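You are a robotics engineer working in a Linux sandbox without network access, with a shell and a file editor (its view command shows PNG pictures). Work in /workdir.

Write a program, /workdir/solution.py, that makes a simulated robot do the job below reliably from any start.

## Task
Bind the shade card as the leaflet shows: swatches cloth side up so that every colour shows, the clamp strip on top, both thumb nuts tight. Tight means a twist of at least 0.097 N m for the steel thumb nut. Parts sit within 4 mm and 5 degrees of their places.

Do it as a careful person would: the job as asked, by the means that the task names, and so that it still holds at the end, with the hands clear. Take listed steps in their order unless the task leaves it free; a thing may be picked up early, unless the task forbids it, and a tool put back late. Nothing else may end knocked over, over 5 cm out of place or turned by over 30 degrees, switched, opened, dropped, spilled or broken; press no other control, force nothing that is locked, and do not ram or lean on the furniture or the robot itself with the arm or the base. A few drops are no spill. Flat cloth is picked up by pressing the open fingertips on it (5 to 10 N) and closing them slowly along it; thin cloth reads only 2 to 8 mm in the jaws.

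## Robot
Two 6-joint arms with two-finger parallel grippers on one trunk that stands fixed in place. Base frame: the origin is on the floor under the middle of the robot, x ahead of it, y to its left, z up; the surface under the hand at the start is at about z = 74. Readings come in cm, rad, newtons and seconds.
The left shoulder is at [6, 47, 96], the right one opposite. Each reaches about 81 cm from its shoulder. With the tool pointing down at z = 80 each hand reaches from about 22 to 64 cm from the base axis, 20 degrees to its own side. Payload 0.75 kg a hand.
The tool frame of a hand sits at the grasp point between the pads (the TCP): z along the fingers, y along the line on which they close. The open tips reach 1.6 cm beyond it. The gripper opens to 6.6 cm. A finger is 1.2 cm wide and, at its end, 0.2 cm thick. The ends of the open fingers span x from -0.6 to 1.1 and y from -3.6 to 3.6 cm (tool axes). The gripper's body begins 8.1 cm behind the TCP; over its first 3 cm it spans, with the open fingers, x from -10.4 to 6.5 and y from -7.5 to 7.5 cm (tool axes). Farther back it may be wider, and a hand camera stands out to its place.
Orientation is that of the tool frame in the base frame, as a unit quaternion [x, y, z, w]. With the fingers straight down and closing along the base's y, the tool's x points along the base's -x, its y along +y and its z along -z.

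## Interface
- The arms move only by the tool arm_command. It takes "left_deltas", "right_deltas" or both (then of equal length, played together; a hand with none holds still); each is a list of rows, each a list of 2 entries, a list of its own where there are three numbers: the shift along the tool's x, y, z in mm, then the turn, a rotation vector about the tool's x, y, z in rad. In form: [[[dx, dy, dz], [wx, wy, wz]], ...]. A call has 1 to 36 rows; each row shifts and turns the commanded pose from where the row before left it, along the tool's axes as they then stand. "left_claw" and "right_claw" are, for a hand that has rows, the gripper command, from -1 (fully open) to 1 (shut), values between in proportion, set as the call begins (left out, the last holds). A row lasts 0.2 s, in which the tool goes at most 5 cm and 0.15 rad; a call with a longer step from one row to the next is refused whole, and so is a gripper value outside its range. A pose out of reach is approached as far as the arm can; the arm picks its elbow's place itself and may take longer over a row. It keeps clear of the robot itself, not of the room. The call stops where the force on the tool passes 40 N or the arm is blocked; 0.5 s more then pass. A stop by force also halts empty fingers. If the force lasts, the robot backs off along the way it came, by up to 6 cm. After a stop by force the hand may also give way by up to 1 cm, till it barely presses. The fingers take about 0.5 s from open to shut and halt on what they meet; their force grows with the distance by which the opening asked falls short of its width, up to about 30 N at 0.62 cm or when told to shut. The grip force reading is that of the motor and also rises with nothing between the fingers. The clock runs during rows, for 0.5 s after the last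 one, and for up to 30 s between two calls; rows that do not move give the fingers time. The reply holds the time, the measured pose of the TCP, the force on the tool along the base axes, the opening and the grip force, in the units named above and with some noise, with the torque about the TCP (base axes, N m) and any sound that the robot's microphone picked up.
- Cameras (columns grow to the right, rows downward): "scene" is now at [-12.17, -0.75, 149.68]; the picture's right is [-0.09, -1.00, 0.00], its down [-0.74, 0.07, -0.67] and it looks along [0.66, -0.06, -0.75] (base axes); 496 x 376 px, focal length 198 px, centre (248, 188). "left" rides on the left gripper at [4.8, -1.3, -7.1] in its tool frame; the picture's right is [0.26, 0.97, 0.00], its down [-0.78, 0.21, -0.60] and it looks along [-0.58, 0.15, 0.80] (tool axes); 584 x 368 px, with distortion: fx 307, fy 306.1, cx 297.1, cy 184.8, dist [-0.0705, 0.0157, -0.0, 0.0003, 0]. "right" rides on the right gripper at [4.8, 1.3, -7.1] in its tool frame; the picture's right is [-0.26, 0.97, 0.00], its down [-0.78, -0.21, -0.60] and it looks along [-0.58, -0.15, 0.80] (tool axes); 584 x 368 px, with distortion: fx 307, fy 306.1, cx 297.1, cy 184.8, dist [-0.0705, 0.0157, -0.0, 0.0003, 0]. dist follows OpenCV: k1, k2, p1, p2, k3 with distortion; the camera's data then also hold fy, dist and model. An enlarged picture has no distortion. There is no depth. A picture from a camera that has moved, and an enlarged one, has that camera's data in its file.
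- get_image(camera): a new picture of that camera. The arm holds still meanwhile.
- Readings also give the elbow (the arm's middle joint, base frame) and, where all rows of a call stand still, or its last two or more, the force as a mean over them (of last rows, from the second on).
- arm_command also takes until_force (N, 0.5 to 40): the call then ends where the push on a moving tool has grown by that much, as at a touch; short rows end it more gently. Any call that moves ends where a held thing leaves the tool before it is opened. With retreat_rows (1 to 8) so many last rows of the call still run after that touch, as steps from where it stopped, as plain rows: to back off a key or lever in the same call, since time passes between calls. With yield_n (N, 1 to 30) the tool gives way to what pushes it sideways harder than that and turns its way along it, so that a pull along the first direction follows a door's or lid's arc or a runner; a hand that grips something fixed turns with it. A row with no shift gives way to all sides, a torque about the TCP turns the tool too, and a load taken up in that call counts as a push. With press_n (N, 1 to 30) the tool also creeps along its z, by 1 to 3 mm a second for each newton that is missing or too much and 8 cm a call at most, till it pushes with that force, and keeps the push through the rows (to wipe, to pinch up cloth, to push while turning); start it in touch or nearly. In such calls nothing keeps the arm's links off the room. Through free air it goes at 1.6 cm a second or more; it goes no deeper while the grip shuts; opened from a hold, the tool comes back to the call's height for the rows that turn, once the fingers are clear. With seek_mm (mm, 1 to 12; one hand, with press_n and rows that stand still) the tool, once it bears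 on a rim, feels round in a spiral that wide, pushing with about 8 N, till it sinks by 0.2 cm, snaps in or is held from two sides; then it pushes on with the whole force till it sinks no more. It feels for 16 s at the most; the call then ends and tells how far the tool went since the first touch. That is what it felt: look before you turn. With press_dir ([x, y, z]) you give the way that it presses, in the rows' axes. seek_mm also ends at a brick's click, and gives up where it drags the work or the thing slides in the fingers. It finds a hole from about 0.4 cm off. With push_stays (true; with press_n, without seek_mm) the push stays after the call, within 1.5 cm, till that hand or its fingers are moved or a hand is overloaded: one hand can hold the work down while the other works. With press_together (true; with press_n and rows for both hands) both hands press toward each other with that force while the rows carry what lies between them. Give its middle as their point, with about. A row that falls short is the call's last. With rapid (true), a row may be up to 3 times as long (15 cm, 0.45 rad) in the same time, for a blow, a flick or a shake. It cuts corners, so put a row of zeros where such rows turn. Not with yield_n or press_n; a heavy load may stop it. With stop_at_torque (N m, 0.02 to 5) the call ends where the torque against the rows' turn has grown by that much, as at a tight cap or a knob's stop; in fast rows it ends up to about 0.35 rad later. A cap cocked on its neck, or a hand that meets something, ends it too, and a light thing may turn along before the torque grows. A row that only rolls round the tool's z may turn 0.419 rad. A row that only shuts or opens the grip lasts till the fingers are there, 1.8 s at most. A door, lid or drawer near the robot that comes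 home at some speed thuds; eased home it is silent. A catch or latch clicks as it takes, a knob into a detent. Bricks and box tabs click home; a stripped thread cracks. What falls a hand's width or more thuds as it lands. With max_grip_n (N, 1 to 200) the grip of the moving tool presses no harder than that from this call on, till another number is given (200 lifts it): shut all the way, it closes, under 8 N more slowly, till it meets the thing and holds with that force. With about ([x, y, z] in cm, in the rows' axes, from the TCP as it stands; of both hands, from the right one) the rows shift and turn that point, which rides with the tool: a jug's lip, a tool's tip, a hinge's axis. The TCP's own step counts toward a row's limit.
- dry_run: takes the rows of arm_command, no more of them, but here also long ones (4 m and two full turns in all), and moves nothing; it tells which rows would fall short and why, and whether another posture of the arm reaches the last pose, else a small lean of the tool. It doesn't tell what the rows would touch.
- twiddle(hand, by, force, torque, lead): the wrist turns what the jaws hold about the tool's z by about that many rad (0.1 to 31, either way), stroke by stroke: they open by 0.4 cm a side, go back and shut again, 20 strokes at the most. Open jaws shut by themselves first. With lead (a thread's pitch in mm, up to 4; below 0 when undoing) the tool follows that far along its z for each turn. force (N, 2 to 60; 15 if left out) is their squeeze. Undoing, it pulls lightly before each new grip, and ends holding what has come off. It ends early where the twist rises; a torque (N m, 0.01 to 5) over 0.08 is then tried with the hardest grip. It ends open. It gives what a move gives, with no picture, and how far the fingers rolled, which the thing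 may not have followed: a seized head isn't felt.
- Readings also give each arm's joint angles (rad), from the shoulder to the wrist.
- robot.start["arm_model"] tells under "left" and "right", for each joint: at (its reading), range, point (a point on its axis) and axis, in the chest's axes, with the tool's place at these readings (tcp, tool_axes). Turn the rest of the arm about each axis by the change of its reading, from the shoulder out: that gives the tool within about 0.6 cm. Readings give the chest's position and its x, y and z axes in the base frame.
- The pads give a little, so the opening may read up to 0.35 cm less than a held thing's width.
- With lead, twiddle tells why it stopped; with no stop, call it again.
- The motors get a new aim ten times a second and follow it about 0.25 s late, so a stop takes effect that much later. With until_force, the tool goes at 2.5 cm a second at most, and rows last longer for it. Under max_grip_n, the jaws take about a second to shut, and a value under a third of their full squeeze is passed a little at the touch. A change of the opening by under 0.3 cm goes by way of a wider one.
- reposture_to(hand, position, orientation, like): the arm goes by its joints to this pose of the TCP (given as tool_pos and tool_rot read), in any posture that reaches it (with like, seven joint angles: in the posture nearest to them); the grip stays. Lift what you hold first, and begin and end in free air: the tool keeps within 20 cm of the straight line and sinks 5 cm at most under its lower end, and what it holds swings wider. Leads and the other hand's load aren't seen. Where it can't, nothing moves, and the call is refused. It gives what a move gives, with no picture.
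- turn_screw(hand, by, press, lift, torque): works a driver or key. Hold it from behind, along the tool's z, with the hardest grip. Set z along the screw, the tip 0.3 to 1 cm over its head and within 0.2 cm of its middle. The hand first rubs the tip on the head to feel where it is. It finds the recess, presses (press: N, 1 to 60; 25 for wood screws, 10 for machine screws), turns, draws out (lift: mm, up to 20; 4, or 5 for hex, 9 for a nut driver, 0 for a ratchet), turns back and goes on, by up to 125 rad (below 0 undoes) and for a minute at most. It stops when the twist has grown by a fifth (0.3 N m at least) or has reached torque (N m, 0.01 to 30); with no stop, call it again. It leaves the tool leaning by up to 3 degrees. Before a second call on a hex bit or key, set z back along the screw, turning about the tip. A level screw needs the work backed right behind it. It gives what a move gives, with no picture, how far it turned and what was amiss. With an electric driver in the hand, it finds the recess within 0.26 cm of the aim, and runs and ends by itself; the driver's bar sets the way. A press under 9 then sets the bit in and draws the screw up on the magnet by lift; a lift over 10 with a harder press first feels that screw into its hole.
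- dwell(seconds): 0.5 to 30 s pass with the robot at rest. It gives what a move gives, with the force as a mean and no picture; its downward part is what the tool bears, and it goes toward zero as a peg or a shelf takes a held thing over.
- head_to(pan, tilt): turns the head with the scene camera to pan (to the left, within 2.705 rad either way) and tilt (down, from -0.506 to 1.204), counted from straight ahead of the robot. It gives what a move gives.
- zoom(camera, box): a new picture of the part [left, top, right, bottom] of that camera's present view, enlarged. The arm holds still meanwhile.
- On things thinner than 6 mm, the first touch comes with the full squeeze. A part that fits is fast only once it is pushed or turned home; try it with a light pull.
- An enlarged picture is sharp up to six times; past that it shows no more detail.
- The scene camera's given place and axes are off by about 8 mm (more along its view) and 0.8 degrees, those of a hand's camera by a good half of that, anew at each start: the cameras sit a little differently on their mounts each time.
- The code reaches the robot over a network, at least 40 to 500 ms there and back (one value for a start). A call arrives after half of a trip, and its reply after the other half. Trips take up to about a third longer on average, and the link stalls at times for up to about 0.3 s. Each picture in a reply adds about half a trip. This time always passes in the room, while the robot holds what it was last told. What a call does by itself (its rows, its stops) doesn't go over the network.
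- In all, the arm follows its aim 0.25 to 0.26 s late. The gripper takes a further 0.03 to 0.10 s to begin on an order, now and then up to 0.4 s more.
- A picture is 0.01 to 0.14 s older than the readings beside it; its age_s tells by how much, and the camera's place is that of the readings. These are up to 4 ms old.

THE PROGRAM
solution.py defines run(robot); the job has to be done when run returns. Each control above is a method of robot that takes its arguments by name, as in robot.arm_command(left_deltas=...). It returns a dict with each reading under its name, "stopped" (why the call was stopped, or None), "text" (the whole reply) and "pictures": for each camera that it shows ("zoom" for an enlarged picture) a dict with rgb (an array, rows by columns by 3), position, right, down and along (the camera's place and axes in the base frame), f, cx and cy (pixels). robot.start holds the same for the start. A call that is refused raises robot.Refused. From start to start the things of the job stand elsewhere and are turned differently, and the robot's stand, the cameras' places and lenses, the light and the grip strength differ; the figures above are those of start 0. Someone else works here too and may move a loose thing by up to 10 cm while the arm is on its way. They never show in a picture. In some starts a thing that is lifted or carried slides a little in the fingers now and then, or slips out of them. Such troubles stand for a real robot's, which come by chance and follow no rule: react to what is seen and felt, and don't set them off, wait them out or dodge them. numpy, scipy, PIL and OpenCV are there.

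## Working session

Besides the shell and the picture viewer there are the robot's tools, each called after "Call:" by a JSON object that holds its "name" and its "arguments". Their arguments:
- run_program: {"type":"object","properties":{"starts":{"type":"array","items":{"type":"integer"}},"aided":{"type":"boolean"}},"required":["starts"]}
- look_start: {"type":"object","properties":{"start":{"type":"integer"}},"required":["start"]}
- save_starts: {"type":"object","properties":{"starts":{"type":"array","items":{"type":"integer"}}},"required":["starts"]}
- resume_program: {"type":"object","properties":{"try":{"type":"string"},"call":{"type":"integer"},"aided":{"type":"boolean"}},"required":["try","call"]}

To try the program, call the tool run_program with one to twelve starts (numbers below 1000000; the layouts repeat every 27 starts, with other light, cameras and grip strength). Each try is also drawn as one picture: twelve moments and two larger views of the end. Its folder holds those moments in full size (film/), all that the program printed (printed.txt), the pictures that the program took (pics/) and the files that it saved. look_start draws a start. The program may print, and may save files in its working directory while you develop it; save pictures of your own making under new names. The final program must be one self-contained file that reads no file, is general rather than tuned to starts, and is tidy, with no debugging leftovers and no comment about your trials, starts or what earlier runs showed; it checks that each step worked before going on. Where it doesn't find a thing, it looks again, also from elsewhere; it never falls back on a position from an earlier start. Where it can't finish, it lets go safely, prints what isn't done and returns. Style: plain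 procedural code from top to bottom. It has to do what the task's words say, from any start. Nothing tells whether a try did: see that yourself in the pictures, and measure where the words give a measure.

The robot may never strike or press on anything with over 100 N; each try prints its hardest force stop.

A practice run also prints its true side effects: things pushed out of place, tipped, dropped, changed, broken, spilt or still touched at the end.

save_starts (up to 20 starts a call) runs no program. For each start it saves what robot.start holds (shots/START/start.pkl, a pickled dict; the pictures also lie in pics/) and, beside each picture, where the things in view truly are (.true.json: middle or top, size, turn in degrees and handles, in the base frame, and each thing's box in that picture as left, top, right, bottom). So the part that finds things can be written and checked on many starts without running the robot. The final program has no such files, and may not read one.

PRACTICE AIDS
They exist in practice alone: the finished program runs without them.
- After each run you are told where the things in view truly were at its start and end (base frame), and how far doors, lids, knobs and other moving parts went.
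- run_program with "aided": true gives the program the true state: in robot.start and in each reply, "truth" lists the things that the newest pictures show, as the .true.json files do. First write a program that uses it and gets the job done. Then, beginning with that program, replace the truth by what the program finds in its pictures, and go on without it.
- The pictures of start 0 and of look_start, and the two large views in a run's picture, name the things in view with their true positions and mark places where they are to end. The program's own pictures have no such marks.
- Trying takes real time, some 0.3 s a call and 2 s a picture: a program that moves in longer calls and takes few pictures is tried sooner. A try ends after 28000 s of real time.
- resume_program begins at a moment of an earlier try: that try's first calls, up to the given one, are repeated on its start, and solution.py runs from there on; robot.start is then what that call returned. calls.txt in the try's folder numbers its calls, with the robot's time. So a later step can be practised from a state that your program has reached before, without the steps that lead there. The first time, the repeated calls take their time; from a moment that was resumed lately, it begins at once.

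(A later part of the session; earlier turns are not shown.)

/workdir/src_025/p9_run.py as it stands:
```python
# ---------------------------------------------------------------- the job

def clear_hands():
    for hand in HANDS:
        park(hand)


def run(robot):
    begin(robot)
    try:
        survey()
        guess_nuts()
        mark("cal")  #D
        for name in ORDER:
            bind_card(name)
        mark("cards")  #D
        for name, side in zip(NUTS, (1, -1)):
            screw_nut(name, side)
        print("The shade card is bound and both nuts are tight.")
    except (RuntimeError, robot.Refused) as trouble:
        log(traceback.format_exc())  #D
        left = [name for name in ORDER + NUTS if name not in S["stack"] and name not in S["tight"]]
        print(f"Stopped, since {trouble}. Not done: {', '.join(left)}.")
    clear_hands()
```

```bash
cd /workdir; cat src/p1_base.py src/p2_arm.py
```

```text
"""Bind a shade card: five swatches, the clamp strip and two thumb nuts go onto the posts of the base.

Lengths are in cm and angles in rad. A pose is a 4 x 4 matrix in the robot's base frame.
The frame of a card or of the base lies on its top face, midway between its two holes or posts,
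with x toward the head end and z up. The frame of a nut lies in its middle, with z along its bore.
"""
import cv2
import numpy as np
from scipy.spatial.transform import Rotation

inv = np.linalg.inv
norm = np.linalg.norm
DEG = np.pi / 180

# ---------------------------------------------------------------- the parts

ORDER = ("blue", "red", "green", "yellow", "grey", "strip")
NUTS = ("first nut", "second nut")
POSTS = (1, -1)  # the side of the base's y on which each nut's post stands
LENGTH = {"blue": 19.0, "red": 16.2, "green": 13.4, "yellow": 10.6, "grey": 7.8, "strip": 2.8, "base": 22.6}
THICK = {"blue": 0.3, "red": 0.3, "green": 0.3, "yellow": 0.3, "grey": 0.3, "strip": 0.5, "base": 1.2}
CARD_HALF, CARD_HEAD = 2.9, 1.4
BASE_HALF, BASE_HEAD = 4.5, 2.8
BASE_TAIL = BASE_HEAD - LENGTH["base"]
HOLE_Y, HOLE_R = 2.0, 0.33
POST_HEIGHT, SHANK, POST_R, CHAMFER = 3.1, 1.9, 0.25, 0.115
NUT_R, NUT_FACE, NUT_BORE, NUT_HEIGHT = 0.75, 0.757, 0.28, 1.4
TWIST = 0.17  # N m, as read at the wrist; tight is 0.097, and the rest allows for the joint's friction and for noise
TABLE_Z = 74.0
BOARD_Z = TABLE_Z + 1.2
REST_Z = BOARD_Z + 1.2
BOARD_BOX = (-16.0, 16.0, -44.0, 44.0)
PEGS = ((-5, -36, 1.4), (-11, -36, 1.4))  # the tops of the board's two pegs, in its frame
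ROOM = (18, 90, -60, 60)  # the part of the table that is looked over
CLUTTER_Z = TABLE_Z + 8  # the height allowed for things that do not belong to the job

# Hues as (log red/green, log blue/green) in a white-balanced picture: middle and spread.
HUE = {"blue": ((-0.14, 0.36), (0.13, 0.18)), "red": ((0.78, 0.12), (0.28, 0.15)),
       "green": ((-0.22, -0.42), (0.12, 0.15)), "yellow": ((0.25, -1.05), (0.15, 0.35)),
       "grey": ((0.0, 0.03), (0.08, 0.09)), "strip": ((0.52, -0.50), (0.19, 0.24)),
       "base": ((0.02, 0.01), (0.10, 0.11)), "board": ((-0.27, -0.19), (0.14, 0.10)),
       "mat": ((-0.28, 0.29), (0.14, 0.13)), "wood": ((0.25, -0.38), (0.15, 0.22)),
       "steel": ((0.0, 0.0), (0.13, 0.12))}

# ---------------------------------------------------------------- the robot

HANDS = ("left", "right")
SIDE = {"left": -1, "right": 1}
UPPER_ARM, FOREARM, HAND = np.array([5.955, 0, 30.0]), 30.0, 19.97
JOINT_LOW = np.array([-3.0, -1.75, 0.40, -2.2, 0.22, -3.02])
JOINT_HIGH = np.array([3.0, 1.20, 3.0, 2.2, 2.15, 3.02])
OPEN = 6.6
TIP = 1.6
NUT_OPENING = 2.7
STROKE = 2.85  # the wrist rolls this far to either side of its middle
NUT_IN_HAND = np.array([[1, 0, 0, 0.3], [0, -1, 0, 0], [0, 0, -1, TIP - 0.4], [0, 0, 0, 1]])  # in the middle of the pads
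PLATFORM_X, PLATFORM_Z = 16.4, 83.0
LEAN = 28 * DEG  # with the tool leaning this far, the hand camera looks nearly straight down

S = {}  # all that is known in this run: readings, calibration, where the things are


def give_up(reason):
    raise RuntimeError(reason)


# ---------------------------------------------------------------- geometry

def rot_z(a):
    c, s = np.cos(a), np.sin(a)
    return np.array([[c, -s, 0], [s, c, 0], [0, 0, 1.0]])


def rot_y(a):
    c, s = np.cos(a), np.sin(a)
    return np.array([[c, 0, s], [0, 1.0, 0], [-s, 0, c]])


def pose(rotation, position):
    T = np.eye(4)
    T[:3, :3], T[:3, 3] = rotation, position
    return T


def shift(x=0.0, y=0.0, z=0.0):
    return pose(np.eye(3), (x, y, z))


def level(x, y, z, heading):
    return pose(rot_z(heading), (x, y, z))


def heading_of(T):
    return np.arctan2(T[1, 0], T[0, 0])


def tilt_of(T):
    return np.arccos(np.clip(T[2, 2], -1, 1))


def wrap(angle):
    return (angle + np.pi) % (2 * np.pi) - np.pi


def from_vector(v):
    """Pose from a shift and a rotation vector."""
    return pose(cv2.Rodrigues(np.array(v[3:], float))[0], v[:3])


def to_vector(T):
    return np.concatenate([T[:3, 3], Rotation.from_matrix(T[:3, :3]).as_rotvec()])


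def apply(T, points):
    return np.asarray(points, float) @ T[:3, :3].T + T[:3, 3]


def between(A, B, part):
    return A @ from_vector(to_vector(inv(A) @ B) * part)


def leaning(lean):
    """Tool pose at the origin: fingers down and leaning toward +x, closing along y, camera on the +x side."""
    return pose(rot_y(np.pi - lean) @ rot_z(np.pi), (0, 0, 0))


def box_of(name):
    """Outline of a card or of the base in its own frame: x from, x to, y from, y to."""
    half, head = (BASE_HALF, BASE_HEAD) if name == "base" else (CARD_HALF, CARD_HEAD)
    return head - LENGTH[name], head, -half, half


def corners(box, z=0.0):
    x0, x1, y0, y1 = box
    return np.array([(x0, y0, z), (x1, y0, z), (x1, y1, z), (x0, y1, z)])


def square(half):
    return -half, half, -half, half


def grown(box, by):
    return box[0] - by, box[1] + by, box[2] - by, box[3] + by


def inside(T, box, points):
    """Which points lie over a box that is given in the frame T."""
    x, y, _ = np.moveaxis(apply(inv(T), points), -1, 0)
    return (x > box[0]) & (x < box[1]) & (y > box[2]) & (y < box[3])


def middle_of(name, T):
    return apply(T, corners(box_of(name))).mean(0)


def post_top(base, side):
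    return base @ shift(0, side * HOLE_Y, POST_HEIGHT)


def stack_height():
    return sum(THICK[name] for name in S["stack"])


def nut_seat(base, side):
    return base @ shift(0, side * HOLE_Y, stack_height() + NUT_HEIGHT / 2 + 0.1)
# ---------------------------------------------------------------- arm model

def forward(hand, q):
    s = SIDE[hand]
    R = rot_z(s * q[0]) @ rot_y(q[1])
    p = S["shoulder"][hand] + R @ UPPER_ARM
    R = R @ rot_y(q[2])
    p = p + R[:, 2] * FOREARM
    R = R @ rot_z(s * q[3]) @ rot_y(q[4]) @ rot_z(s * q[5])
    return pose(R, p + R[:, 2] * HAND)


def inverse(hand, T):
    """Joint angles, elbow up; a pose out of reach gives a stretched elbow."""
    s = SIDE[hand]
    wrist = T[:3, 3] - HAND * T[:3, 2] - S["shoulder"][hand]
    upper, kink = norm(UPPER_ARM), np.arctan2(UPPER_ARM[0], UPPER_ARM[2])
    swing = np.arctan2(wrist[1], wrist[0])
    bend = np.arccos(np.clip((wrist @ wrist - upper ** 2 - FOREARM ** 2) / (2 * upper * FOREARM), -1, 1))
    pitch = (np.arctan2(norm(wrist[:2]), wrist[2])
             - np.arctan2(FOREARM * np.sin(bend), upper + FOREARM * np.cos(bend)))
    M = (rot_z(swing) @ rot_y(pitch + bend)).T @ T[:3, :3]
    return np.array([s * swing, pitch - kink, bend + kink, s * np.arctan2(M[1, 2], M[0, 2]),
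                     np.arccos(np.clip(M[2, 2], -1, 1)), s * np.arctan2(M[2, 1], -M[2, 0])])


def motor_angles(hand, T):
    """What the motors read when the tool truly is at T."""
    return wrap(inverse(hand, T) - S["error"][hand][:6])


def true_pose(hand, q):
    return forward(hand, q + S["error"][hand][:6])


def joint_room(hand, path):
    """For each pose of a path, how near a joint has come to its limit so far; below zero is out of reach."""
    q = np.array([motor_angles(hand, T) for T in path])
    room = np.minimum(q - JOINT_LOW, JOINT_HIGH - q).min(1)
    room[1:][abs(np.diff(q, axis=0)).max(1) > 2] = -1
    return np.minimum.accumulate(room)


def read_angles(hand):
    reading = S["reading"]
    rotation = Rotation.from_quat(reading[hand + "_tool_rot"]).as_matrix()
    return inverse(hand, pose(rotation, reading[hand + "_tool_pos"]))


def tool(hand):
    return true_pose(hand, read_angles(hand))


def opening(hand):
    return S["reading"][hand + "_grip_width"]


def lead(q, way):
    """How far a command has to lead the joints against their sag and, going that way, their friction."""
    elbow, pitch = 30.6 * np.sin(q[1] + 0.196), q[1] + q[2]
    s, c = np.sin(pitch), np.cos(pitch)
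    sag = np.array([0, -0.57 * elbow - 14.4 * s,
                    -6.6 * s - 3.75 * (s * np.cos(q[4]) + c * np.cos(q[3]) * np.sin(q[4])),
                    8.0 * s * np.sin(q[3]) * np.sin(q[4]),
                    -4.1 * (c * np.sin(q[4]) + s * np.cos(q[3]) * np.cos(q[4])), 0])
    friction = np.array([2.4, 6.8 + 0.51 * abs(sag[1]), 6.4, 2.4, 3.6, 2.5])
    return (sag + way * friction) / 1000


# ---------------------------------------------------------------- moving

def call(control, **arguments):
    reply = getattr(S["robot"], control)(**arguments)
    if "time" in reply:
        S["reading"] = reply
    return reply


def send(hand, commands, width=None, **options):
    """Play commanded tool poses, one a row. Returns why the arm stopped, or None."""
    rows, last = [], S["command"][hand]
    for T in commands:
        step = to_vector(inv(last) @ T)
        count = int(max(norm(step[:3]) / 4.9, norm(step[3:]) / (0.149 if norm(step[:5]) > 1e-9 else 0.41))) + 1
        rows += [between(last, T, (i + 1) / count) for i in range(count)]
        last = T
    if width is not None:
        options[hand + "_claw"] = float(np.clip(1 - 2 * width / OPEN, -1, 1))
    for first in range(0, len(rows), 36):
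        deltas = []
        for T in rows[first:first + 36]:
            step = to_vector(inv(S["command"][hand]) @ T)
            deltas.append([(10 * step[:3]).round(7).tolist(), step[3:].round(8).tolist()])
            S["command"][hand] = T
        reply = call("arm_command", **{hand + "_deltas": deltas}, **options)
        reached = forward(hand, read_angles(hand))
        lag = to_vector(inv(reached) @ S["command"][hand])
        if reply["stopped"] or "out of reach" in reply["text"] or norm(lag[:3]) > 5 or norm(lag[3:]) > 0.15:
            S["command"][hand] = reached
            S["adrift"].add(hand)
            return reply["stopped"] or "the tool fell short"
    return None


def follow(hand, path, rest=2, **options):
    """Take the tool through true poses, leading each joint by its sag and friction."""
    commands, last, way = [], read_angles(hand), np.zeros(6)
    for T in path:
        q = motor_angles(hand, T)
        moving = abs(q - last) > (0.0007, 0.001, 0.0012, 0.002, 0.002, 0.003)
        way, last = np.where(moving, np.sign(q - last), way), np.where(moving, q, last)
        commands.append(forward(hand, q + lead(q, way) + S["trim"][hand]))
    commands += commands[-1:] * rest + [forward(hand, q + lead(q, 0) + S["trim"][hand])]
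    return send(hand, commands, **options)


def straight(A, B, step):
    v = to_vector(inv(A) @ B)
    count = int(max(norm(v[:3]) / step, norm(v[3:]) / min(0.12, 0.1 * step))) + 1
    return [between(A, B, (i + 1) / count) for i in range(count)]


def glide(hand, *poses, step=1.5, **options):
    """Go in straight lines through the poses, by at most step cm a row."""
    path = [tool(hand)]
    for T in poses:
        path += straight(path[-1], T, step)
    return follow(hand, path[1:], **options)


def settle(hand, T, within=0.08, tries=4):
    """Bring the tool to T in free air, learning how much the commands are off."""
    for _ in range(tries):
        if norm((tool(hand)[:3, 3] - T[:3, 3]) * (1, 1, 0.5)) < within or glide(hand, T, step=0.8):
            return
        S["trim"][hand] += 0.3 * np.clip(motor_angles(hand, T) - read_angles(hand), -0.01, 0.01)


def grip(hand, width, force=200):
    """Set the fingers' opening; 0 shuts them with the given force. Returns the opening that they reach."""
    send(hand, [S["command"][hand]] * (5 if width == 0 else 3), width=width, max_grip_n=force)
    return opening(hand)


def reposture(hand, T):
    """Go to T by the joints, after which the commanded pose is known exactly."""
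    q = motor_angles(hand, T)
    command = forward(hand, q)
    call("reposture_to", hand=hand, position=command[:3, 3].tolist(),
         orientation=Rotation.from_matrix(command[:3, :3]).as_quat().tolist(), like=np.insert(q, 2, 0).tolist())
    S["command"][hand], S["trim"][hand] = command, np.zeros(6)
    S["adrift"].discard(hand)


def parked(hand):
    """A pose beside the work, out of the scene camera's way."""
    return level(30, -42 * SIDE[hand], TABLE_Z + 21, -SIDE[hand] * 20 * DEG) @ leaning(0)


def backed_off(T, distance):
    """The tool pose T, drawn back along the hand camera's line of sight."""
    return T @ shift(0.47 * distance, 0, -0.88 * distance)


# ---------------------------------------------------------------- keeping clear

def ground(points):
    return np.where(inside(S["things"]["board"], BOARD_BOX, points), BOARD_Z, TABLE_Z)


def obstacles(ignore=()):
    """What stands on the table, as frames with a box whose top lies at the frame's origin."""
    boxes = [(shift(z=PLATFORM_Z), (-50, PLATFORM_X, -70, 70))]
    for name, T in S["things"].items():
        if name == "board":
            boxes += [(T, BOARD_BOX)] + [(T @ shift(*peg), square(POST_R)) for peg in PEGS]
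        elif name == "base":
            tops = np.cumsum([0] + [THICK[card] for card in S["stack"]])
            boxes += [(T @ shift(z=top), box_of(part)) for part, top in zip([name] + S["stack"], tops)]
            boxes += [(post_top(T, side), square(NUT_R)) for side in (-1, 1) if name not in ignore]
        elif name in NUTS and name not in ignore:
            boxes.append((shift(*T[:2, 3], T[2, 3] + NUT_R), square(NUT_R)))
        elif name not in ignore:
            boxes.append((T, box_of(name)))
    return boxes + S["rests"]


def skyline(points, margin, ignore=()):
    """The height of the highest thing within margin of each point."""
    cell = np.clip(points[..., :2] - ROOM[::2], 0, np.subtract(S["clutter"].shape[::-1], 1)).round().astype(int)
    height = np.where(S["clutter"][cell[..., 1], cell[..., 0]], CLUTTER_Z, TABLE_Z)
    for T, box in obstacles(ignore):
        under = points * (1, 1, 0) + (0, 0, T[2, 3])
        height = np.maximum(height, T[2, 3] * inside(T, grown(box, margin), under))
    return height


def hand_points(width):
    """Points on the fingers, at that opening, and points on the gripper's body, in the tool's frame."""
    fingers = [(x, side * (width / 2 + out), TIP - up) for up in (0, 0.5, 1, 1.6, 2.4, 3.5, 5, 7)
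               for x in (-0.2 - 0.36 * up, 0.3, 0.82 + 0.2 * up) for out in (0, 0.2 + 0.45 * up) for side in (-1, 1)]
    body = [(x, y, -8.1) for x in (-10.4, -6, -2, 2, 6.5) for y in (-7.5, -3.7, 0, 3.7, 7.5)]
    return np.array(fingers), np.array(body + [(0, -10, -12), (0, 10, -12)])


def tightness(T, width, ignore):
    """0 where the hand has plenty of room at T, up to 1 where it barely fits; far more where it does not fit."""
    fingers, body = (apply(T, points) for points in hand_points(width))
    if (body[:, 2] - skyline(body, 1.5)).min() < 0.8:
        return 100
    return sum(cost * np.clip((skyline(fingers, margin, ignore) - fingers[:, 2]).max() / 0.2, 0, 1)
               for margin, cost in ((0.9, 0.15), (0.6, 0.25), (0.3, 0.6), (0.05, 5)))


def choose(options, width, ignore):
    """The best of some options (cost, hand, tool pose, ...) that the arm can reach and that has room, or None.

    A pose counts as worse for each time that the hand has missed its hold there.
    """
    best = (20, None)
    for option in sorted(options, key=lambda option: option[0]):
        cost, hand, T = option[:3]
        if cost >= best[0]:
            break
        room = joint_room(hand, [shift(z=5) @ T, T @ shift(z=-3.5), T])[-1]
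        cost += sum(norm(to_vector(inv(T) @ missed) * (1, 1, 1, 4, 4, 4)) < 1.5 for missed in S["missed"]) * 0.7
        if room > 0:
            best = min(best, (cost + max(0.12 - room, 0) + tightness(T, width, ignore), option), key=lambda b: b[0])
    return best[1]


def overhead(poses, points):
    """The poses raised to one height, which leaves 3 cm under some points of the tool's frame all the way."""
    placed = np.array([apply(T, points) for T in poses])
    height = (skyline(placed, 2) - placed[..., 2] + np.array(poses)[:, 2, 3:]).max() + 3
    return [shift(z=max(height - T[2, 3], 0)) @ T for T in poses]


def travel(hand, T, load=(), **options):
    """Go to T over all that stands between. A load, given by points in the tool's frame, is carried level."""
    points = np.vstack([*hand_points(OPEN), np.reshape(load, (-1, 3))])
    if hand in S["adrift"]:
        glide(hand, shift(z=2) @ overhead([tool(hand)], points)[0], rest=0)
        reposture(hand, tool(hand))
    across = overhead([tool(hand)] + straight(tool(hand), T, 2.2), points)
    if not len(load) or joint_room(hand, across)[-1] < 0:
        first, last = read_angles(hand), motor_angles(hand, T)
        count = int((abs(last - first) / (0.05, 0.05, 0.07, 0.11, 0.11, 0.12)).max()) + 2
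        across = overhead([true_pose(hand, q) for q in np.linspace(first, last, count)], points)
    return follow(hand, straight(tool(hand), across[0], 1.5) + across + straight(across[-1], T, 1.5), **options)


def park(hand):
    if norm(tool(hand)[:3, 3] - parked(hand)[:3, 3]) > 6:
        travel(hand, parked(hand), rest=0)


def use(hand):
    """Make way for one hand by parking the other."""
    park("left" if hand == "right" else "right")


def outward(hand, point):
    return np.arctan2(*(point[:2] - S["shoulder"][hand][:2])[::-1])


def nearest_hand(point):
    return min(HANDS, key=lambda hand: norm(point[:2] - S["shoulder"][hand][:2]))


def hover(hand, point, distance):
    """Bring the hand camera over a point, or as near to that as the arm reaches."""
    use(hand)
    spin = level(0, 0, 0, -SIDE[hand] * np.sign(read_angles(hand)[5]) * 30 * DEG)
    for back in range(0, 30, 2):
        for lean in (28, 36, 20, 10, 0):
            T = level(*point, outward(hand, point)) @ shift(-back) @ leaning(lean * DEG) @ spin @ shift(z=-TIP)
            if joint_room(hand, [backed_off(T, distance)])[0] > 0.08:
                return travel(hand, backed_off(T, distance), width=OPEN)
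    return "out of reach"
```

```bash
cd /workdir; cat src/p4_survey.py src/p6_tow.py src/p9_run.py
```

```text
# ---------------------------------------------------------------- looking over the table

def begin(robot):
    S.update(robot=robot, reading=robot.start, adrift=set(), stack=[], tight=set(), tops={}, missed=[],
             landmarks={}, sightings=[], things={}, rests=[],
             clutter=np.zeros((ROOM[3] - ROOM[2], ROOM[1] - ROOM[0]), bool),
             command={}, trim={}, whole={}, shoulder={}, mount={hand: stated_mount(hand) for hand in HANDS},
             error={camera: np.zeros(9) for camera in HANDS + ("scene",)},
             balance={camera: np.ones(3) for camera in HANDS + ("scene",)})
    for hand in HANDS:
        S["shoulder"][hand] = np.add(robot.start["chest position"], robot.start["arm_model"][hand]["point"][1])
        S["whole"][hand] = prepare(robot.start["pictures"][hand], hand)
        reposture(hand, parked(hand))


def overview():
    """With both hands aside, two enlarged pictures that cover the table between them."""
    for hand in HANDS:
        park(hand)
    return [photo("scene", np.array([(22, -4 * s, TABLE_Z), (74, -4 * s, REST_Z), (37, 52 * s, BOARD_Z)]))
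            for s in (1, -1)]


def looks(last_seen=None):
    """One set of pictures after another: over a thing's last place, the overview, then from all over the table."""
    lookouts = [np.array([x, y, BOARD_Z]) for y in (-30, -10, 10, 30) for x in (58, 44, 30)]
    for lookout in [last_seen] * (last_seen is not None) + [None] + lookouts:
        if lookout is None:
            yield overview()
        else:
            hover(nearest_hand(lookout), lookout, 17)
            yield [photo(nearest_hand(lookout))]


def share_shown(picture, name, T):
    return sample(picture["free"], pixels(picture, apply(T, edges_of(name)[:, :3]))).mean()


def landmark(name):
    x, y, heading = S["landmarks"][name]
    return level(x, y, BOARD_Z if name == "board" else REST_Z + THICK[name], heading)


def sight_board(picture, near):
    T, agreement, information = refine(picture, edges_of("board"), near, [1, 1, 1, 0.02, 0.02, 0.05], 1.3)
    log("board", picture["camera"], agreement, to_vector(inv(near) @ T))  #D
    if agreement > 0.6:
        note_sighting(picture, "board", BOARD_Z, T, information)


def find_board():
    """Turn the head until the scene camera shows the board. Returns the overview from there."""
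    for pan, tilt in ((0.0, 0.9), (0.15, 0.8), (-0.15, 1.0)):
        call("head_to", pan=pan, tilt=tilt)
        picture = S["whole"]["scene"] = photo("scene")
        tiles = overview()
        balance(tiles)
        view = top_view([picture], shift(z=BOARD_Z), ROOM, 1.5)
        layers = [(likeness(view, "board"), [(grown(BOARD_BOX, 3), -1), (BOARD_BOX, 1), (grown(BOARD_BOX, -3), 0)])]
        sight_board(picture, best_match(view, layers, np.arange(-15, 15.1, 1.5) * DEG)[1])
        if "board" in S["landmarks"]:
            return tiles
    give_up("the swatch board is not in sight")


def find_clutter():
    """Mark where larger things stand beside or behind the board."""
    view = top_view([place_camera(S["whole"]["scene"])], shift(z=TABLE_Z), ROOM, 1)
    bare = sum(likeness(view, kind) for kind in ("wood", "mat")) > 0.3
    bare |= inside(S["things"]["board"], (-60, *grown(BOARD_BOX, 1.5)[1:]), np.dstack([view["x"], view["y"], view["y"]]))
    taken = cv2.morphologyEx((~bare).astype(np.uint8), cv2.MORPH_OPEN, np.ones((3, 3)))
    S["clutter"] = cv2.morphologyEx(taken, cv2.MORPH_CLOSE, np.ones((9, 9))) > 0


def find_roughly(tiles, name):
    view = top_view(tiles, shift(z=REST_Z), (16, 78, -52, 56), 2.5)
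    return best_match(view, pattern(view, name), np.arange(24 if name in ("base", "strip") else 48) * 7.5 * DEG)


def find_card(tiles, name):
    """Find a loose card anywhere on the table. Returns the picture that shows it, its pose and information."""
    score, T = find_roughly(tiles, name)
    if name == "strip" and T[0, 0] < 0:
        T = T @ level(0, 0, 0, np.pi)
    picture = max(tiles, key=lambda tile: share_shown(tile, name, T))
    T, agreement, information = refine(picture, edges_of(name), T @ shift(z=THICK[name]),
                                       [1, 1, 0.4, 0.03, 0.03, 0.2], 0.7)
    return (picture, T, information) if score > 0.25 and agreement > 0.6 else None


def lettering(picture, T):
    """How plainly the picture shows white lettering at the tail end of a base at T."""
    rgb = top_view([picture], T, (BASE_TAIL - 1, BASE_TAIL + 3, -2.6, 2.6), 8)["rgb"]
    return np.median((rgb.min(-1) - 2 * np.ptp(rgb, axis=-1)).max(1))


def find_base():
    """Find the base anywhere on the table."""
    for pictures in looks():
        score, near = find_roughly(pictures, "base")
        if score > 0.4:
            break
    else:
        give_up("the base is not in sight")
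    picture = photo(pictures[0]["camera"], apply(near, corners(grown(box_of("base"), 4))))
    near[2, 3] = ground(middle_of("base", near)) + THICK["base"] / 2
    view = top_view([picture], near, grown(box_of("base"), 5), 4)
    T = best_match(view, pattern(view, "base"), np.arange(-8, 9, 2) * DEG)[1] @ shift(z=THICK["base"] / 2)
    turned = T @ level(BASE_HEAD + BASE_TAIL, 0, 0, np.pi)
    S["things"]["base"] = max((T, turned), key=lambda T: lettering(picture, T))
    S["base seen by"] = None
    log("find_base", score, lettering(picture, T), lettering(picture, turned))  #D
    check("base", S["things"]["base"])  #D


def see_base(hand):
    """Find the base exactly, from straight above. Returns its pose."""
    for _ in range(3):
        near = S["things"]["base"]
        hover(hand, apply(near, (-1, 0, 0)), 12)
        T, agreement = locate_base(photo(hand), near, 5, 24 * DEG)
        log("see_base", hand, agreement)  #D
        check("base", T)  #D
        if agreement > 0.45:
            S["things"]["base"], S["base seen by"] = T, hand
            return T
        find_base()
    give_up("the hand camera does not show the base")


def calibrate(hand):
    """Look at the nearest cards in several postures, to learn the camera's mount and the joints' offsets."""
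    names = [name for name in ORDER if name in S["landmarks"]]
    names = sorted(names, key=lambda name: norm(S["landmarks"][name][:2] - S["shoulder"][hand][:2]))[:3]
    middle = np.mean([S["landmarks"][name][:2] for name in names], axis=0)
    pictures = []
    for spin, lean, distance in ((-30, 28, 14), (-90, 18, 13), (180, 0, 13), (180, 18, 22), (90, 18, 13)):
        T = level(*middle, REST_Z, outward(hand, middle)) @ shift(-4) @ leaning(lean * DEG)
        travel(hand, backed_off(T @ level(0, 0, 0, -SIDE[hand] * spin * DEG), distance), width=OPEN)
        pictures.append(photo(hand))
    park(hand)
    fits = sorted((fit_mount(picture) for picture in pictures), key=lambda fit: -fit[0])[:3]
    if fits[0][0] < 0.6:
        give_up(f"the {hand} camera does not show the fingers")
    S["mount"][hand] = fits[0][1] @ from_vector(np.median([to_vector(inv(fits[0][1]) @ M) for _, M in fits], axis=0))
    balance([place_camera(pictures[0])])
    for picture in pictures:
        place_camera(picture)
        for name in names:
            near = landmark(name)
            if share_shown(picture, name, near) > 0.6:
                T, agreement, information = locate(picture, name, near, 4, 12 * DEG, [1, 1, 1, 0.1, 0.1, 0.2])
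                log("cal", hand, name, agreement, to_vector(inv(near) @ T))  #D
                if agreement > 0.7:
                    note_sighting(picture, name, near[2, 3], T, information)
        adjust()
    if sum(sighting[0] == hand for sighting in S["sightings"]) < 4:
        give_up(f"the {hand} camera does not show the swatches")
    for picture in pictures:
        sight_board(place_camera(picture), landmark("board"))
    adjust()


def survey():
    tiles = find_board()
    for name in ORDER:
        found = find_card(tiles, name)
        if found:
            note_sighting(found[0], name, REST_Z + THICK[name], *found[1:])
    adjust()
    for tile in tiles:
        sight_board(place_camera(tile), landmark("board"))
    for hand in HANDS:
        calibrate(hand)
    S["things"] = {name: landmark(name) for name in S["landmarks"]}
    S["rests"] = [(S["things"][name] @ shift(z=-THICK[name]), grown(box_of(name), -0.7))
                  for name in ORDER if name in S["things"]]
    find_clutter()
    for name in S["things"]:  #D
        check(name, S["things"][name])  #D
    log(S["error"]["left"] / DEG, S["error"]["right"] / DEG, S["error"]["scene"][:3])  #D
    find_base()

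# ---------------------------------------------------------------- bringing the base within reach

def card_grasp(name, lean, depth=0.5):
    """The tool's pose in a card's frame: beside its holes, with the fingertips reaching that far below it."""
    return shift(z=0.5 * abs(np.sin(lean)) - THICK[name] - depth) @ leaning(lean) @ shift(-0.3, 0, -TIP)


def laying_room(hand, base, grasp):
    return joint_room(hand, [base @ shift(x, 0, z) @ grasp for x, z in ((-4, 6), (0, 6), (0, 1))])[-1]


def upright_over(hand, point):
    """The upright tool with its fingertips at a point and its roll joint in the middle of its range."""
    return level(*point, outward(hand, point) + np.pi) @ shift(z=TIP) @ leaning(0)


def nut_hand(base, spare=0.03):
    """The hand that stands upright over both posts, or None."""
    for hand in HANDS[::-1]:
        over = [upright_over(hand, post_top(base, side)[:3, 3] + (0, 0, 4)) for side in (-1, 1)]
        if joint_room(hand, over)[-1] > spare:
            return hand
    return None


def workable(base, spare=0.03):
    """Whether the base lies flat on the table, with both hands able to lay cards on and one to turn the nuts."""
    if tilt_of(base) > 2.5 * DEG or base[2, 3] > TABLE_Z + THICK["base"] + 0.6 or base[0, 3] < PLATFORM_X + 7.5 + 25 * spare:
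        return False
    outline = apply(base, corners(box_of("base")))
    if outline[:, 0].min() < PLATFORM_X + 1 + 25 * spare or inside(S["things"]["board"], grown(BOARD_BOX, -1), outline).any():
        return False
    room = min(laying_room(hand, base, card_grasp("red", 22 * DEG)) for hand in HANDS)
    return (room > spare or "strip" in S["stack"]) and nut_hand(base, spare) is not None


def swing(T, pivot, angle):
    """Poses of the base as it turns about a point of its middle line."""
    count = int(abs(angle) * 20) + 1
    return [T @ level(pivot, 0, 0, angle * (i + 1) / count) @ shift(-pivot) for i in range(count)]


def push_route(base):
    """Poses of the base as its tail is pushed off the board's front edge; none while its head is on the board."""
    over = overhang([base])[0]
    if over[1:3].max() > 0 or over.max() < -0.5:
        return []
    route = swing(base, BASE_HEAD, -np.sign(base[1, 0]) * (abs(heading_of(base)) - 85 * DEG))
    return route[:1 + (overhang(route).max(1) > -0.5).sum()]


def gaps(route, points):
    """For each pose of the base, the distance of each point from its outline."""
    back = inv(np.array(route))
    x, y = (back[:, i, :2] @ points[:, :2].T + back[:, i, 3:] for i in (0, 1))
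    return np.maximum.reduce([BASE_TAIL - x, x - BASE_HEAD, abs(y) - BASE_HALF])


def lead_route(base, side):
    """Poses of the base as it is led by one post, like a trailer on its tail edge: swing, straight run, swing.

    The route keeps off the cards, off the nuts where it can, and never climbs back onto the board.
    Returns its cost and its poses.
    """
    start = level(*base[:2, 3], TABLE_Z + THICK["base"], heading_of(base))
    drawbar = np.array([-BASE_TAIL, side * HOLE_Y, 0])
    tail, heading = apply(start, (BASE_TAIL, 0, 0))[:2], heading_of(start) + np.arctan2(drawbar[1], drawbar[0])
    cards = np.vstack([apply(T, np.vstack([edges_of(name)[::2, :3], corners(box_of(name))]))
                       for name, T in S["things"].items() if name in ORDER and name not in S["stack"]])
    nuts = np.reshape([T[:3, 3] for name, T in S["things"].items() if name in NUTS], (-1, 3))
    plans = []
    for goal in [np.array([x, y]) for x in (27, 28.5, 30) for y in (-12.5, -10.5, -8.5, 7, 9, 11, 13)]:
        post = goal - (side * HOLE_Y * np.sign(goal[1]), 0)
        for first in np.arange(-60, 61, 4) * DEG:
            way = rot_z(heading + first)[:2, :2]
            ahead, aside = (post - tail) @ way
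            for left in np.array([-1, 1]) * np.sqrt(max(drawbar @ drawbar - aside ** 2, 0)):
                run, last = ahead - left, np.arctan2(aside, left)
                cost = 20 * (abs(first) + abs(last)) + abs(run) + abs(abs(goal[1]) - 10.5) + 10 * (goal[1] > 0)
                plans += [(cost, first, run, last)] * bool(left)
    best = (np.inf, [])
    for cost, first, run, last in sorted(plans):
        if cost > best[0]:
            break
        route = [start] + swing(start, BASE_TAIL, first)
        route += [route[-1] @ shift(*drawbar * d / norm(drawbar)) for d in np.linspace(0, run, int(abs(run)) + 2)[1:]]
        route += swing(route[-1], BASE_TAIL, last)
        whole = route + push_route(route[-1])
        over, places = overhang(whole) + 0.5, np.array(whole) @ (0, side * HOLE_Y, 0, 1)
        reach = np.min([norm(places[:, :2] - S["shoulder"][hand][:2], axis=1) for hand in HANDS], axis=0)
        cost += (len(whole) - len(route) + 12) * (len(whole) > len(route))
        cost += 3 * (over.clip(0) * (np.minimum.accumulate(over) < 0)).sum()
        cost += 2 * ((PLATFORM_X + 3.5 - apply(S["things"]["board"], (BOARD_BOX[0], 0, 0))[0] - over).clip(0) ** 2).sum()
        cost += ((reach - 72).clip(0) ** 2).sum() / 2
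        if cost < best[0] and workable(whole[-1], 0.08):
            cost += 2 * ((2.5 - gaps(whole, cards).min(1)).clip(0) ** 2).sum()
            cost += 15 * (gaps(whole, nuts).min(0) < NUT_R + 2).sum()
            best = min(best, (cost, route), key=lambda plan: plan[0])
    return best


def with_heights(base, route):
    """A level route made to start from the base's true pose and to step down where the base leaves the board."""
    heights = [ground(apply(T, [(2, -4, 0), (2, 4, 0), (-8, 0, 0)])).max() + 0.3 - TABLE_Z for T in route]
    heights = np.convolve(np.pad(heights, (3, 0), "edge"), np.ones(4) / 4, "valid")
    return [between(T @ inv(route[0]) @ base, shift(z=z) @ T, min(i / 10, 1))
            for i, (T, z) in enumerate(zip(route, heights))]


def choose_hold(route, holds, width):
    """The hand and the hold with which the base can be taken farthest along a route, and that stretch of it."""
    options = []
    for hold in holds:
        for hand in HANDS:
            if joint_room(hand, [route[0] @ hold])[0] > 0:
                count = 3 * (joint_room(hand, [T @ hold for T in route[2:-1:3] + route[-1:]]) > 0.03).sum()
                cost = np.arccos(-hold[2, 2].clip(-1, 1)) + 0.2 * max(len(route) - count, 0)
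                cost += 0.6 * (hand != S["base seen by"])
                options += [(cost, hand, route[0] @ hold, hold, route[:count])] * bool(count)
    return choose(options, width, ["base"])


def plan_base_move(base):
    """The next move: whether it is a push, the poses that the base is to sweep in all, and the hold or None."""
    postures = [level(0, 0, 0, heading * DEG) @ leaning(lean * DEG) for lean in (-53, -47, -41, -32, -18, 0, 18, 32)
                for heading in range(0, 360, 10 if lean < -40 else 20)]
    leads = sorted(((*lead_route(base, side), side) for side in (-1, 1)), key=lambda lead: lead[0])
    start = level(*base[:2, 3], BOARD_Z, heading_of(base))
    push = push_route(start)
    if push and (len(leads[0][1]) < 8 or len(push) < 8) and (tilt_of(base) > 2.5 * DEG or len(push) > 3):
        edge = -np.sign(base[1, 0]) * (BASE_HALF + 2)
        route = [start] + push + swing(push[-1], BASE_HEAD, 0.024 * edge)
        holds = [shift(BASE_TAIL + 2.5, edge, 0.35) @ posture @ shift(-0.3, 0, -TIP) for posture in postures]
        return True, route, choose_hold(route, holds, 0)
    best = (np.inf, [], None)
    for cost, lead, side in leads:
        if cost < best[0]:
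            stretch = 14 if base[0, 3] > 50 else 30
            route = with_heights(base, lead if len(lead) <= stretch + 8 else lead[:stretch])
            height = max(1.8, stack_height() + 1.45)
            holds = [shift(0, side * HOLE_Y, height) @ posture @ shift(-0.2, 0, -0.5) for posture in postures]
            option = choose_hold(route, holds, 3)
            if option:
                best = min(best, (cost + 10 * option[0], lead + push_route(lead[-1]), option), key=lambda b: b[0])
    return False, best[1], best[2]


def move_base(pushing, hand, hold, route):
    """Push the base with shut fingers, or lead it by a post."""
    width = 0.3 if pushing else 3
    stopped = travel(hand, route[0] @ hold @ shift(z=-3.5), width=width) or glide(hand, route[0] @ hold, step=0.8)
    if stopped or not (pushing or 0.1 < grip(hand, 0) < 1.7):
        S["missed"].append(route[0] @ hold)
    else:
        follow(hand, [T for A, B in zip(route, route[1:]) for T in straight(A @ hold, B @ hold, 0.8)])
        S["things"]["base"] = min(route[:len(route) - 3 * pushing], key=lambda T: norm((T @ hold - tool(hand))[:2, 3]))
    rep(hand, "moved base")  #D
    if not pushing:
        glide(hand, tool(hand), rest=0)
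        grip(hand, width)
    glide(hand, shift(z=2) @ tool(hand) @ shift(z=-2), rest=0)


def bring_base_near():
    """The upright hand does not reach far over the board, so the base is moved onto the table before it."""
    for _ in range(20):
        base, hand = S["things"]["base"], S["base seen by"]
        if workable(base) and hand:
            return
        pushing, sweep, option = (False, [], None) if workable(base) else plan_base_move(base)
        if option is None and hand:
            break
        if option is None or option[1] != hand:
            if not clear_nuts_off(sweep):
                see_base(option[1] if option else nearest_hand(base[:3, 3]))
        elif not clear_nuts_off(sweep):
            log("push" if pushing else "lead", *option[:3], len(option[4]), "of", len(sweep), option[4][-1])  #D
            move_base(pushing, hand, *option[3:])
            see_base(hand)
    give_up("the base cannot be brought within reach")

# ---------------------------------------------------------------- the job

def clear_hands():
    """Lower and let go of whatever a hand still holds, and take both hands aside."""
    for hand in HANDS:
        if S["reading"][hand + "_gripper_force"] > 8:
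            fingers = apply(tool(hand), hand_points(opening(hand))[0])
            drop = (fingers[:, 2] - skyline(fingers, 3)).min() - 0.4
            glide(hand, shift(z=-max(drop, 0)) @ tool(hand), step=0.5)
            let_go(hand)
        park(hand)


def run(robot):
    begin(robot)
    try:
        survey()
        guess_nuts()
        mark("cal")  #D
        for name in ORDER:
            bind_card(name)
        mark("cards")  #D
        for turn in (0, 1, 0):  # the first nut is gone over again once the second has settled the stack
            screw_nut(NUTS[turn], POSTS[turn])
        print("The shade card is bound and both nuts are tight.")
    except Exception as trouble:
        log(traceback.format_exc())  #D
        left = [name for name in ORDER if name not in S["stack"]]
        left += [name for name, side in zip(NUTS, POSTS) if side not in S["tight"]]
        print(f"Stopped: {trouble}. Not done: {', '.join(left)}.")
    clear_hands()
```

```bash
cd /workdir; cat src/p5_nutvision.py src/p7_cards.py
```

```text
# ---------------------------------------------------------------- finding the nuts

def steel_spots(pictures):
    """Places where the pictures show a colourless blob of a nut's size, as (score, point), the likeliest first."""
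    spots = []
    ring = cv2.circle(np.zeros((29, 29), np.uint8), (14, 14), 13, 1, 1)
    for picture in pictures:
        view = top_view([picture], shift(z=BOARD_Z + 1), (PLATFORM_X + 5.5, 73, -56, 56), 6)
        rgb = (0.9 * view["rgb"]).clip(8, 255).astype(np.uint8)
        odd = norm(np.log(rgb / cv2.medianBlur(rgb, 31)), axis=2)
        steel = cv2.blur(likeness(view, "steel") * (odd / 0.2).clip(0, 1).astype(np.float32), (6, 6))
        score = (steel - 0.6 * cv2.dilate(steel, ring)) * cv2.erode(view["seen"].astype(np.uint8), np.ones((13, 13)))
        for at in zip(*np.nonzero((score > 0.08) & (score == cv2.dilate(score, np.ones((15, 15)))))):
            point, eye = np.array([view["x"][at], view["y"][at], BOARD_Z + 1]), picture["pose"][:3, 3]
            on_things = skyline(point, 0.3, NUTS) > BOARD_Z + 0.3 or inside(S["things"]["base"], box_of("base"), point)
            for side in (-1, 1):
                thread = apply(post_top(S["things"]["base"], side), (0, 0, -0.6))
                on_things |= norm(np.cross(thread - eye, point - eye)) < 1.2 * norm(point - eye)
            point += (point - eye) * (ground(point) - BOARD_Z) / (point - eye)[2]
            spots.append((score[at] * (0.2 if on_things else 1), point))
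    return sorted(spots, key=lambda spot: -spot[0])


def face_edges():
    """The rim and the bore of a nut's upper face."""
    top = (0, 0, NUT_HEIGHT / 2)
    return [round_edge(top, NUT_FACE, 1, 48), round_edge(top, NUT_BORE, -1, 16)]


def barrel_edges():
    """The ribs of a nut that lies with its x up, and the upper arcs of its two ends."""
    half = NUT_HEIGHT / 2
    ribs = [line_edge((x, y, -half), (x, y, half), (0, 1, 0), 6, 0.15)
            for x, y, *_ in round_edge((0, 0, 0), NUT_R, 1, 36) if x > -0.01]
    ends = [round_edge((0, 0, z), NUT_R, 1, 48) for z in (-half, half)]
    return [np.vstack(ribs)] + [end[end[:, 0] > 0.4] for end in ends]


def refine_nut(picture, T, spread, slack):
    """The pose of a nut from its upper face, and the share of that face's edges that agree."""
    return refine(picture, np.vstack(face_edges()), T, spread, slack)[:2]


def locate_nut(picture, point, radius):
    """The pose of a nut that stands or lies within radius of a point, or None."""
    floor = skyline(point, -0.5, NUTS)
    floor = floor if floor < CLUTTER_Z else TABLE_Z
    standing = shift(*point[:2], floor + NUT_HEIGHT / 2)
    score, T = outline_match(picture, standing, face_edges(), radius, 24)
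    T, agreement = refine_nut(picture, T, [1, 1, 1, 0.01, 0.01, 0.001], 0.12)
    log("nut standing", score, agreement, T)  #D
    if (score > 0.4 and agreement > 0.6) or (score > 0.2 and agreement > 0.85):
        return T

    def lying(place, heading):
        return level(*place[:2], floor + NUT_R, heading) @ pose(rot_y(-np.pi / 2), (0, 0, 0))

    headings = np.arange(0, 180, 15) * DEG
    for reach in (radius, 0.6):
        matches = [(*outline_match(picture, lying(point, h), barrel_edges(), reach, 24), h) for h in headings]
        score, T, heading = max(matches, key=lambda match: match[0])
        point, headings = T[:3, 3], heading + np.arange(-12, 13, 4) * DEG
        floor = min(floor, skyline(point, -0.1, NUTS))
    log("nut lying", score, T[:3, 3], heading / DEG)  #D
    return T if score > 0.33 else None

# ---------------------------------------------------------------- laying the cards on

def tip_depth():
    """How far the fingertips may reach below the next card, if they are to take it down past the threads."""
    return min(0.5, SHANK - 0.5 - stack_height())


def choose_card_grasp(name):
    """The hand and the grasp with which a card can be both taken and laid on."""
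    card, deep, options = S["things"][name], tip_depth(), []
    for lean in np.array([28, 22, 15, 8, 0, 36, -10]) * DEG:
        for depth, turn in ((deep, 0), (0, 0), (deep, np.pi), (0, np.pi)):
            grasp = level(0, 0, 0, turn) @ card_grasp(name, lean, depth)
            for hand in HANDS:
                room = laying_room(hand, S["things"]["base"], grasp)
                cost = abs(lean - LEAN) + (depth == 0) * (1 + 2 * abs(lean)) + 0.1 * turn + max(0.12 - room, 0)
                options += [(cost + 0.3 * (hand != nearest_hand(card[:3, 3])), hand, card @ grasp, grasp)] * int(room > 0)
    return choose(options, OPEN, [name])


def card_points(name, T):
    return apply(T, np.vstack([corners(box_of(name)), corners(box_of(name), -THICK[name])]))


def search_card(name):
    """Find a card that is not where it was."""
    others = [other for key, other in S["things"].items() if key in ORDER]
    for pictures in looks():
        score, T = find_roughly(pictures, name)
        log("search", name, score, T)  #D
        if score > 0.3 and all(norm((T - other)[:2, 3]) > 1 for other in others):
            ray = middle_of(name, T) - pictures[0]["pose"][:3, 3]
            floor = np.percentile(skyline(apply(T, edges_of(name)[:, :3] * 0.7), 0).clip(max=REST_Z), 60)
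            S["things"][name] = shift(*ray * (floor + THICK[name] - T[2, 3]) / ray[2]) @ T
            return
    give_up(f"the {name} card is not in sight")


def see_card(hand, name, radius):
    """Bring a card's pose up to date from the hand camera. Returns how far off it was; far, if it does not show."""
    near, picture, fits = S["things"].pop(name), photo(hand), []
    for height in (0, -1.2, 1.2, -2.4):
        T, agreement, _ = locate(picture, name, shift(z=height) @ near, radius, 5 * radius * DEG, [1, 1, 0.5, 0.05, 0.05, 0.2])
        for _ in range(3 * (agreement < 0.9)):
            T, agreement, _ = refine(picture, edges_of(name), T, [1, 1, 1, 0.2, 0.2, 0.2], 0.7)
        fits.append((agreement, T))
        if agreement > 0.85:
            break
    agreement, T = max(fits, key=lambda fit: fit[0])
    log("see_card", name, agreement, len(fits), to_vector(inv(near) @ T))  #D
    if agreement < 0.6 or match_near(picture, name, T, 0.5, 0)[0] < 0.25:
        return np.inf
    S["things"][name] = T
    return norm(apply(T, corners(square(3))) - apply(near, corners(square(3))), axis=1).max()


def take_card(name):
    """Take a card by its edges. Returns the hand that holds it and its pose in that hand, or None."""
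    if name not in S["things"]:
        search_card(name)
    option = choose_card_grasp(name)
    if option is None:
        del S["things"][name]
        return None
    _, hand, T, grasp = option
    log("take", name, *option[:3])  #D
    use(hand)
    if travel(hand, backed_off(T, 7), width=OPEN) or see_card(hand, name, 3) > 2:
        return None
    glide(hand, backed_off(S["things"][name] @ grasp, 2))
    if see_card(hand, name, 1) > 1:
        return None
    T = S["things"][name] @ grasp
    settle(hand, backed_off(T, 1.5), within=0.15, tries=2)
    settle(hand, T, within=0.12, tries=3)
    log("at grasp", to_vector(inv(T) @ tool(hand)))  #D
    held = inv(tool(hand)) @ S["things"][name]
    if norm((tool(hand) - T)[:3, 3]) < 0.5 and holds_card(grip(hand, 0, 22)):
        del S["things"][name]
        return hand, shift(y=-held[1, 3]) @ held
    S["missed"].append(T)
    let_go(hand)
    return None


def holds_card(width):
    return abs(width - 2 * CARD_HALF + 0.1) < 0.35


def let_go(hand, width=OPEN):
    grip(hand, width)
    glide(hand, shift(z=4) @ tool(hand))


def sight_posts(hand, name, held):
    """The pose of a card in the hand and that of the base; None for what does not show."""
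    base = S["things"]["base"]
    wide, close = photo(hand), photo(hand, apply(base, corners((-4.5, 1.8, -3.3, 3.3), POST_HEIGHT)))
    card, agreement, _ = locate(wide, name, wide["tool"] @ held, 1.5, 0, [0.5, 0.1, 0.3, 0.03, 0.1, 0.02])
    card = refine(close, edges_of(name), card, [0.2, 0.1, 0.1, 0.003, 0.003, 0.01], 0.12)[0]
    log("in hand", agreement, to_vector(inv(wide["tool"] @ held) @ card))  #D
    return inv(wide["tool"]) @ card if agreement > 0.5 else None, locate_posts(close, base, 1.3)


def rub(hand, T):
    """Rub the tool to and fro across T, each time another way, so that what it presses on a rim slides into place."""
    path = []
    for phase in np.linspace(0, 8 * np.pi, 33)[1:]:
        aside = 0.3 * np.sin(phase) * rot_z(phase / 8)[0]
        path.append(pose(rot_z(DEG * np.sin(0.625 * phase)) @ T[:3, :3], T[:3, 3] + aside))
    follow(hand, path)


def work_down(hand, T, slack, tries):
    """Lower the tool lightly to within slack of T. Where it sticks, it is rubbed, then lifted and aimed afresh."""
    aim = np.zeros(3)
    for _ in range(tries):
        glide(hand, shift(*aim) @ T, step=0.15)
        log("down", _, to_vector(inv(S["things"]["base"]) @ tool(hand) @ inv(T) @ S["things"]["base"]), slack)  #D
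        miss = (tool(hand) - T)[:3, 3]
        aim = (0.7 * aim - 0.6 * miss * (1, 1, 0)).clip(-0.25, 0.25)
        if miss[2] > slack:
            rub(hand, shift(*aim) @ T)
            log("rubbed", _, to_vector(inv(S["things"]["base"]) @ tool(hand) @ inv(T) @ S["things"]["base"]), slack)  #D
        if (tool(hand) - T)[2, 3] <= slack:
            return True
        settle(hand, shift(*aim) @ shift(z=miss[2] + 0.2) @ T, within=0.06, tries=2)
    return False


def thread_card(hand, name, held):
    """Take the held card down the posts. Returns whether it got there, and its pose in the hand."""
    def holding_at(x, z):
        return S["things"]["base"] @ shift(x, 0, z + THICK[name]) @ inv(held)

    travel(hand, holding_at(-3.2, POST_HEIGHT + 0.8), load=card_points(name, held))
    for _ in range(5):
        seen, base = sight_posts(hand, name, held) if holds_card(opening(hand)) else (None, None)
        if seen is None or base is None:
            S["base seen by"] = None
            break
        held, S["things"]["base"], S["base seen by"] = seen, base, hand
        if joint_room(hand, [holding_at(0, z) for z in (POST_HEIGHT + 1, 1)])[-1] < 0:
            break
        if norm(to_vector(inv(tool(hand)) @ holding_at(-3.2, POST_HEIGHT + 0.8)) * (1, 1, 1, 10, 10, 10)) < 1.2:
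            glide(hand, holding_at(0, POST_HEIGHT + 0.8), holding_at(0, POST_HEIGHT + 0.3), step=0.6)
            settle(hand, holding_at(0, POST_HEIGHT + 0.25), within=0.06)
            log("over", to_vector(inv(base) @ tool(hand) @ held))  #D
            if work_down(hand, holding_at(0, POST_HEIGHT - 0.7), 0.35, 2):
                if work_down(hand, holding_at(0, SHANK - 0.8), 0.58, 4):
                    glide(hand, holding_at(0, stack_height() + tip_depth()), step=0.2)
                    return True, held
            glide(hand, holding_at(0, POST_HEIGHT + 0.8), step=0.4)
        glide(hand, holding_at(-3.2, POST_HEIGHT + 0.8), step=0.6)
    return False, held


def put_back(hand, name, held):
    """Lay a card back on its rest, or else on any free rest within reach."""
    for rest in [name] + S["stack"]:
        home = landmark(rest)
        if joint_room(hand, [shift(z=4) @ home @ inv(held), home @ inv(held)])[-1] > 0:
            travel(hand, shift(z=0.3) @ home @ inv(held), load=card_points(name, held))
            S["things"][name] = home
            return


def lies_on_stack(hand, name):
    """Whether the card that was just let go shows right down on the stack, with the posts in its holes."""
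    base, on_top = S["things"]["base"], shift(z=stack_height() + THICK[name])
    posts = locate_posts(photo(hand, apply(base, corners((-2, 2, -3.5, 3.5), POST_HEIGHT))), base, 1)
    S["things"][name] = base @ on_top
    if see_card(hand, name, 1) == np.inf:
        return False
    if posts is not None:
        base = S["things"]["base"] = shift(z=base[2, 3] - posts[2, 3]) @ posts
    miss = to_vector(inv(base @ on_top) @ S["things"][name])
    log("laid", miss)  #D
    caught = SHANK - stack_height()  # this much too high lies a card that is caught where the threads end
    return norm(miss[:2]) < 0.4 and -0.5 < miss[2] < min(0.5, caught - 0.05) and norm(miss[3:]) < 4 * DEG


def bind_card(name):
    for _ in range(10):
        bring_base_near()
        hand, held = take_card(name) or (None, None)
        if hand:
            threaded, held = thread_card(hand, name, held)
            if not threaded and holds_card(opening(hand)):
                put_back(hand, name, held)
            let_go(hand)
            if threaded and lies_on_stack(hand, name):
                S["stack"].append(name)
                del S["things"][name]
                return
    give_up(f"the {name} card does not go onto the posts")
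```

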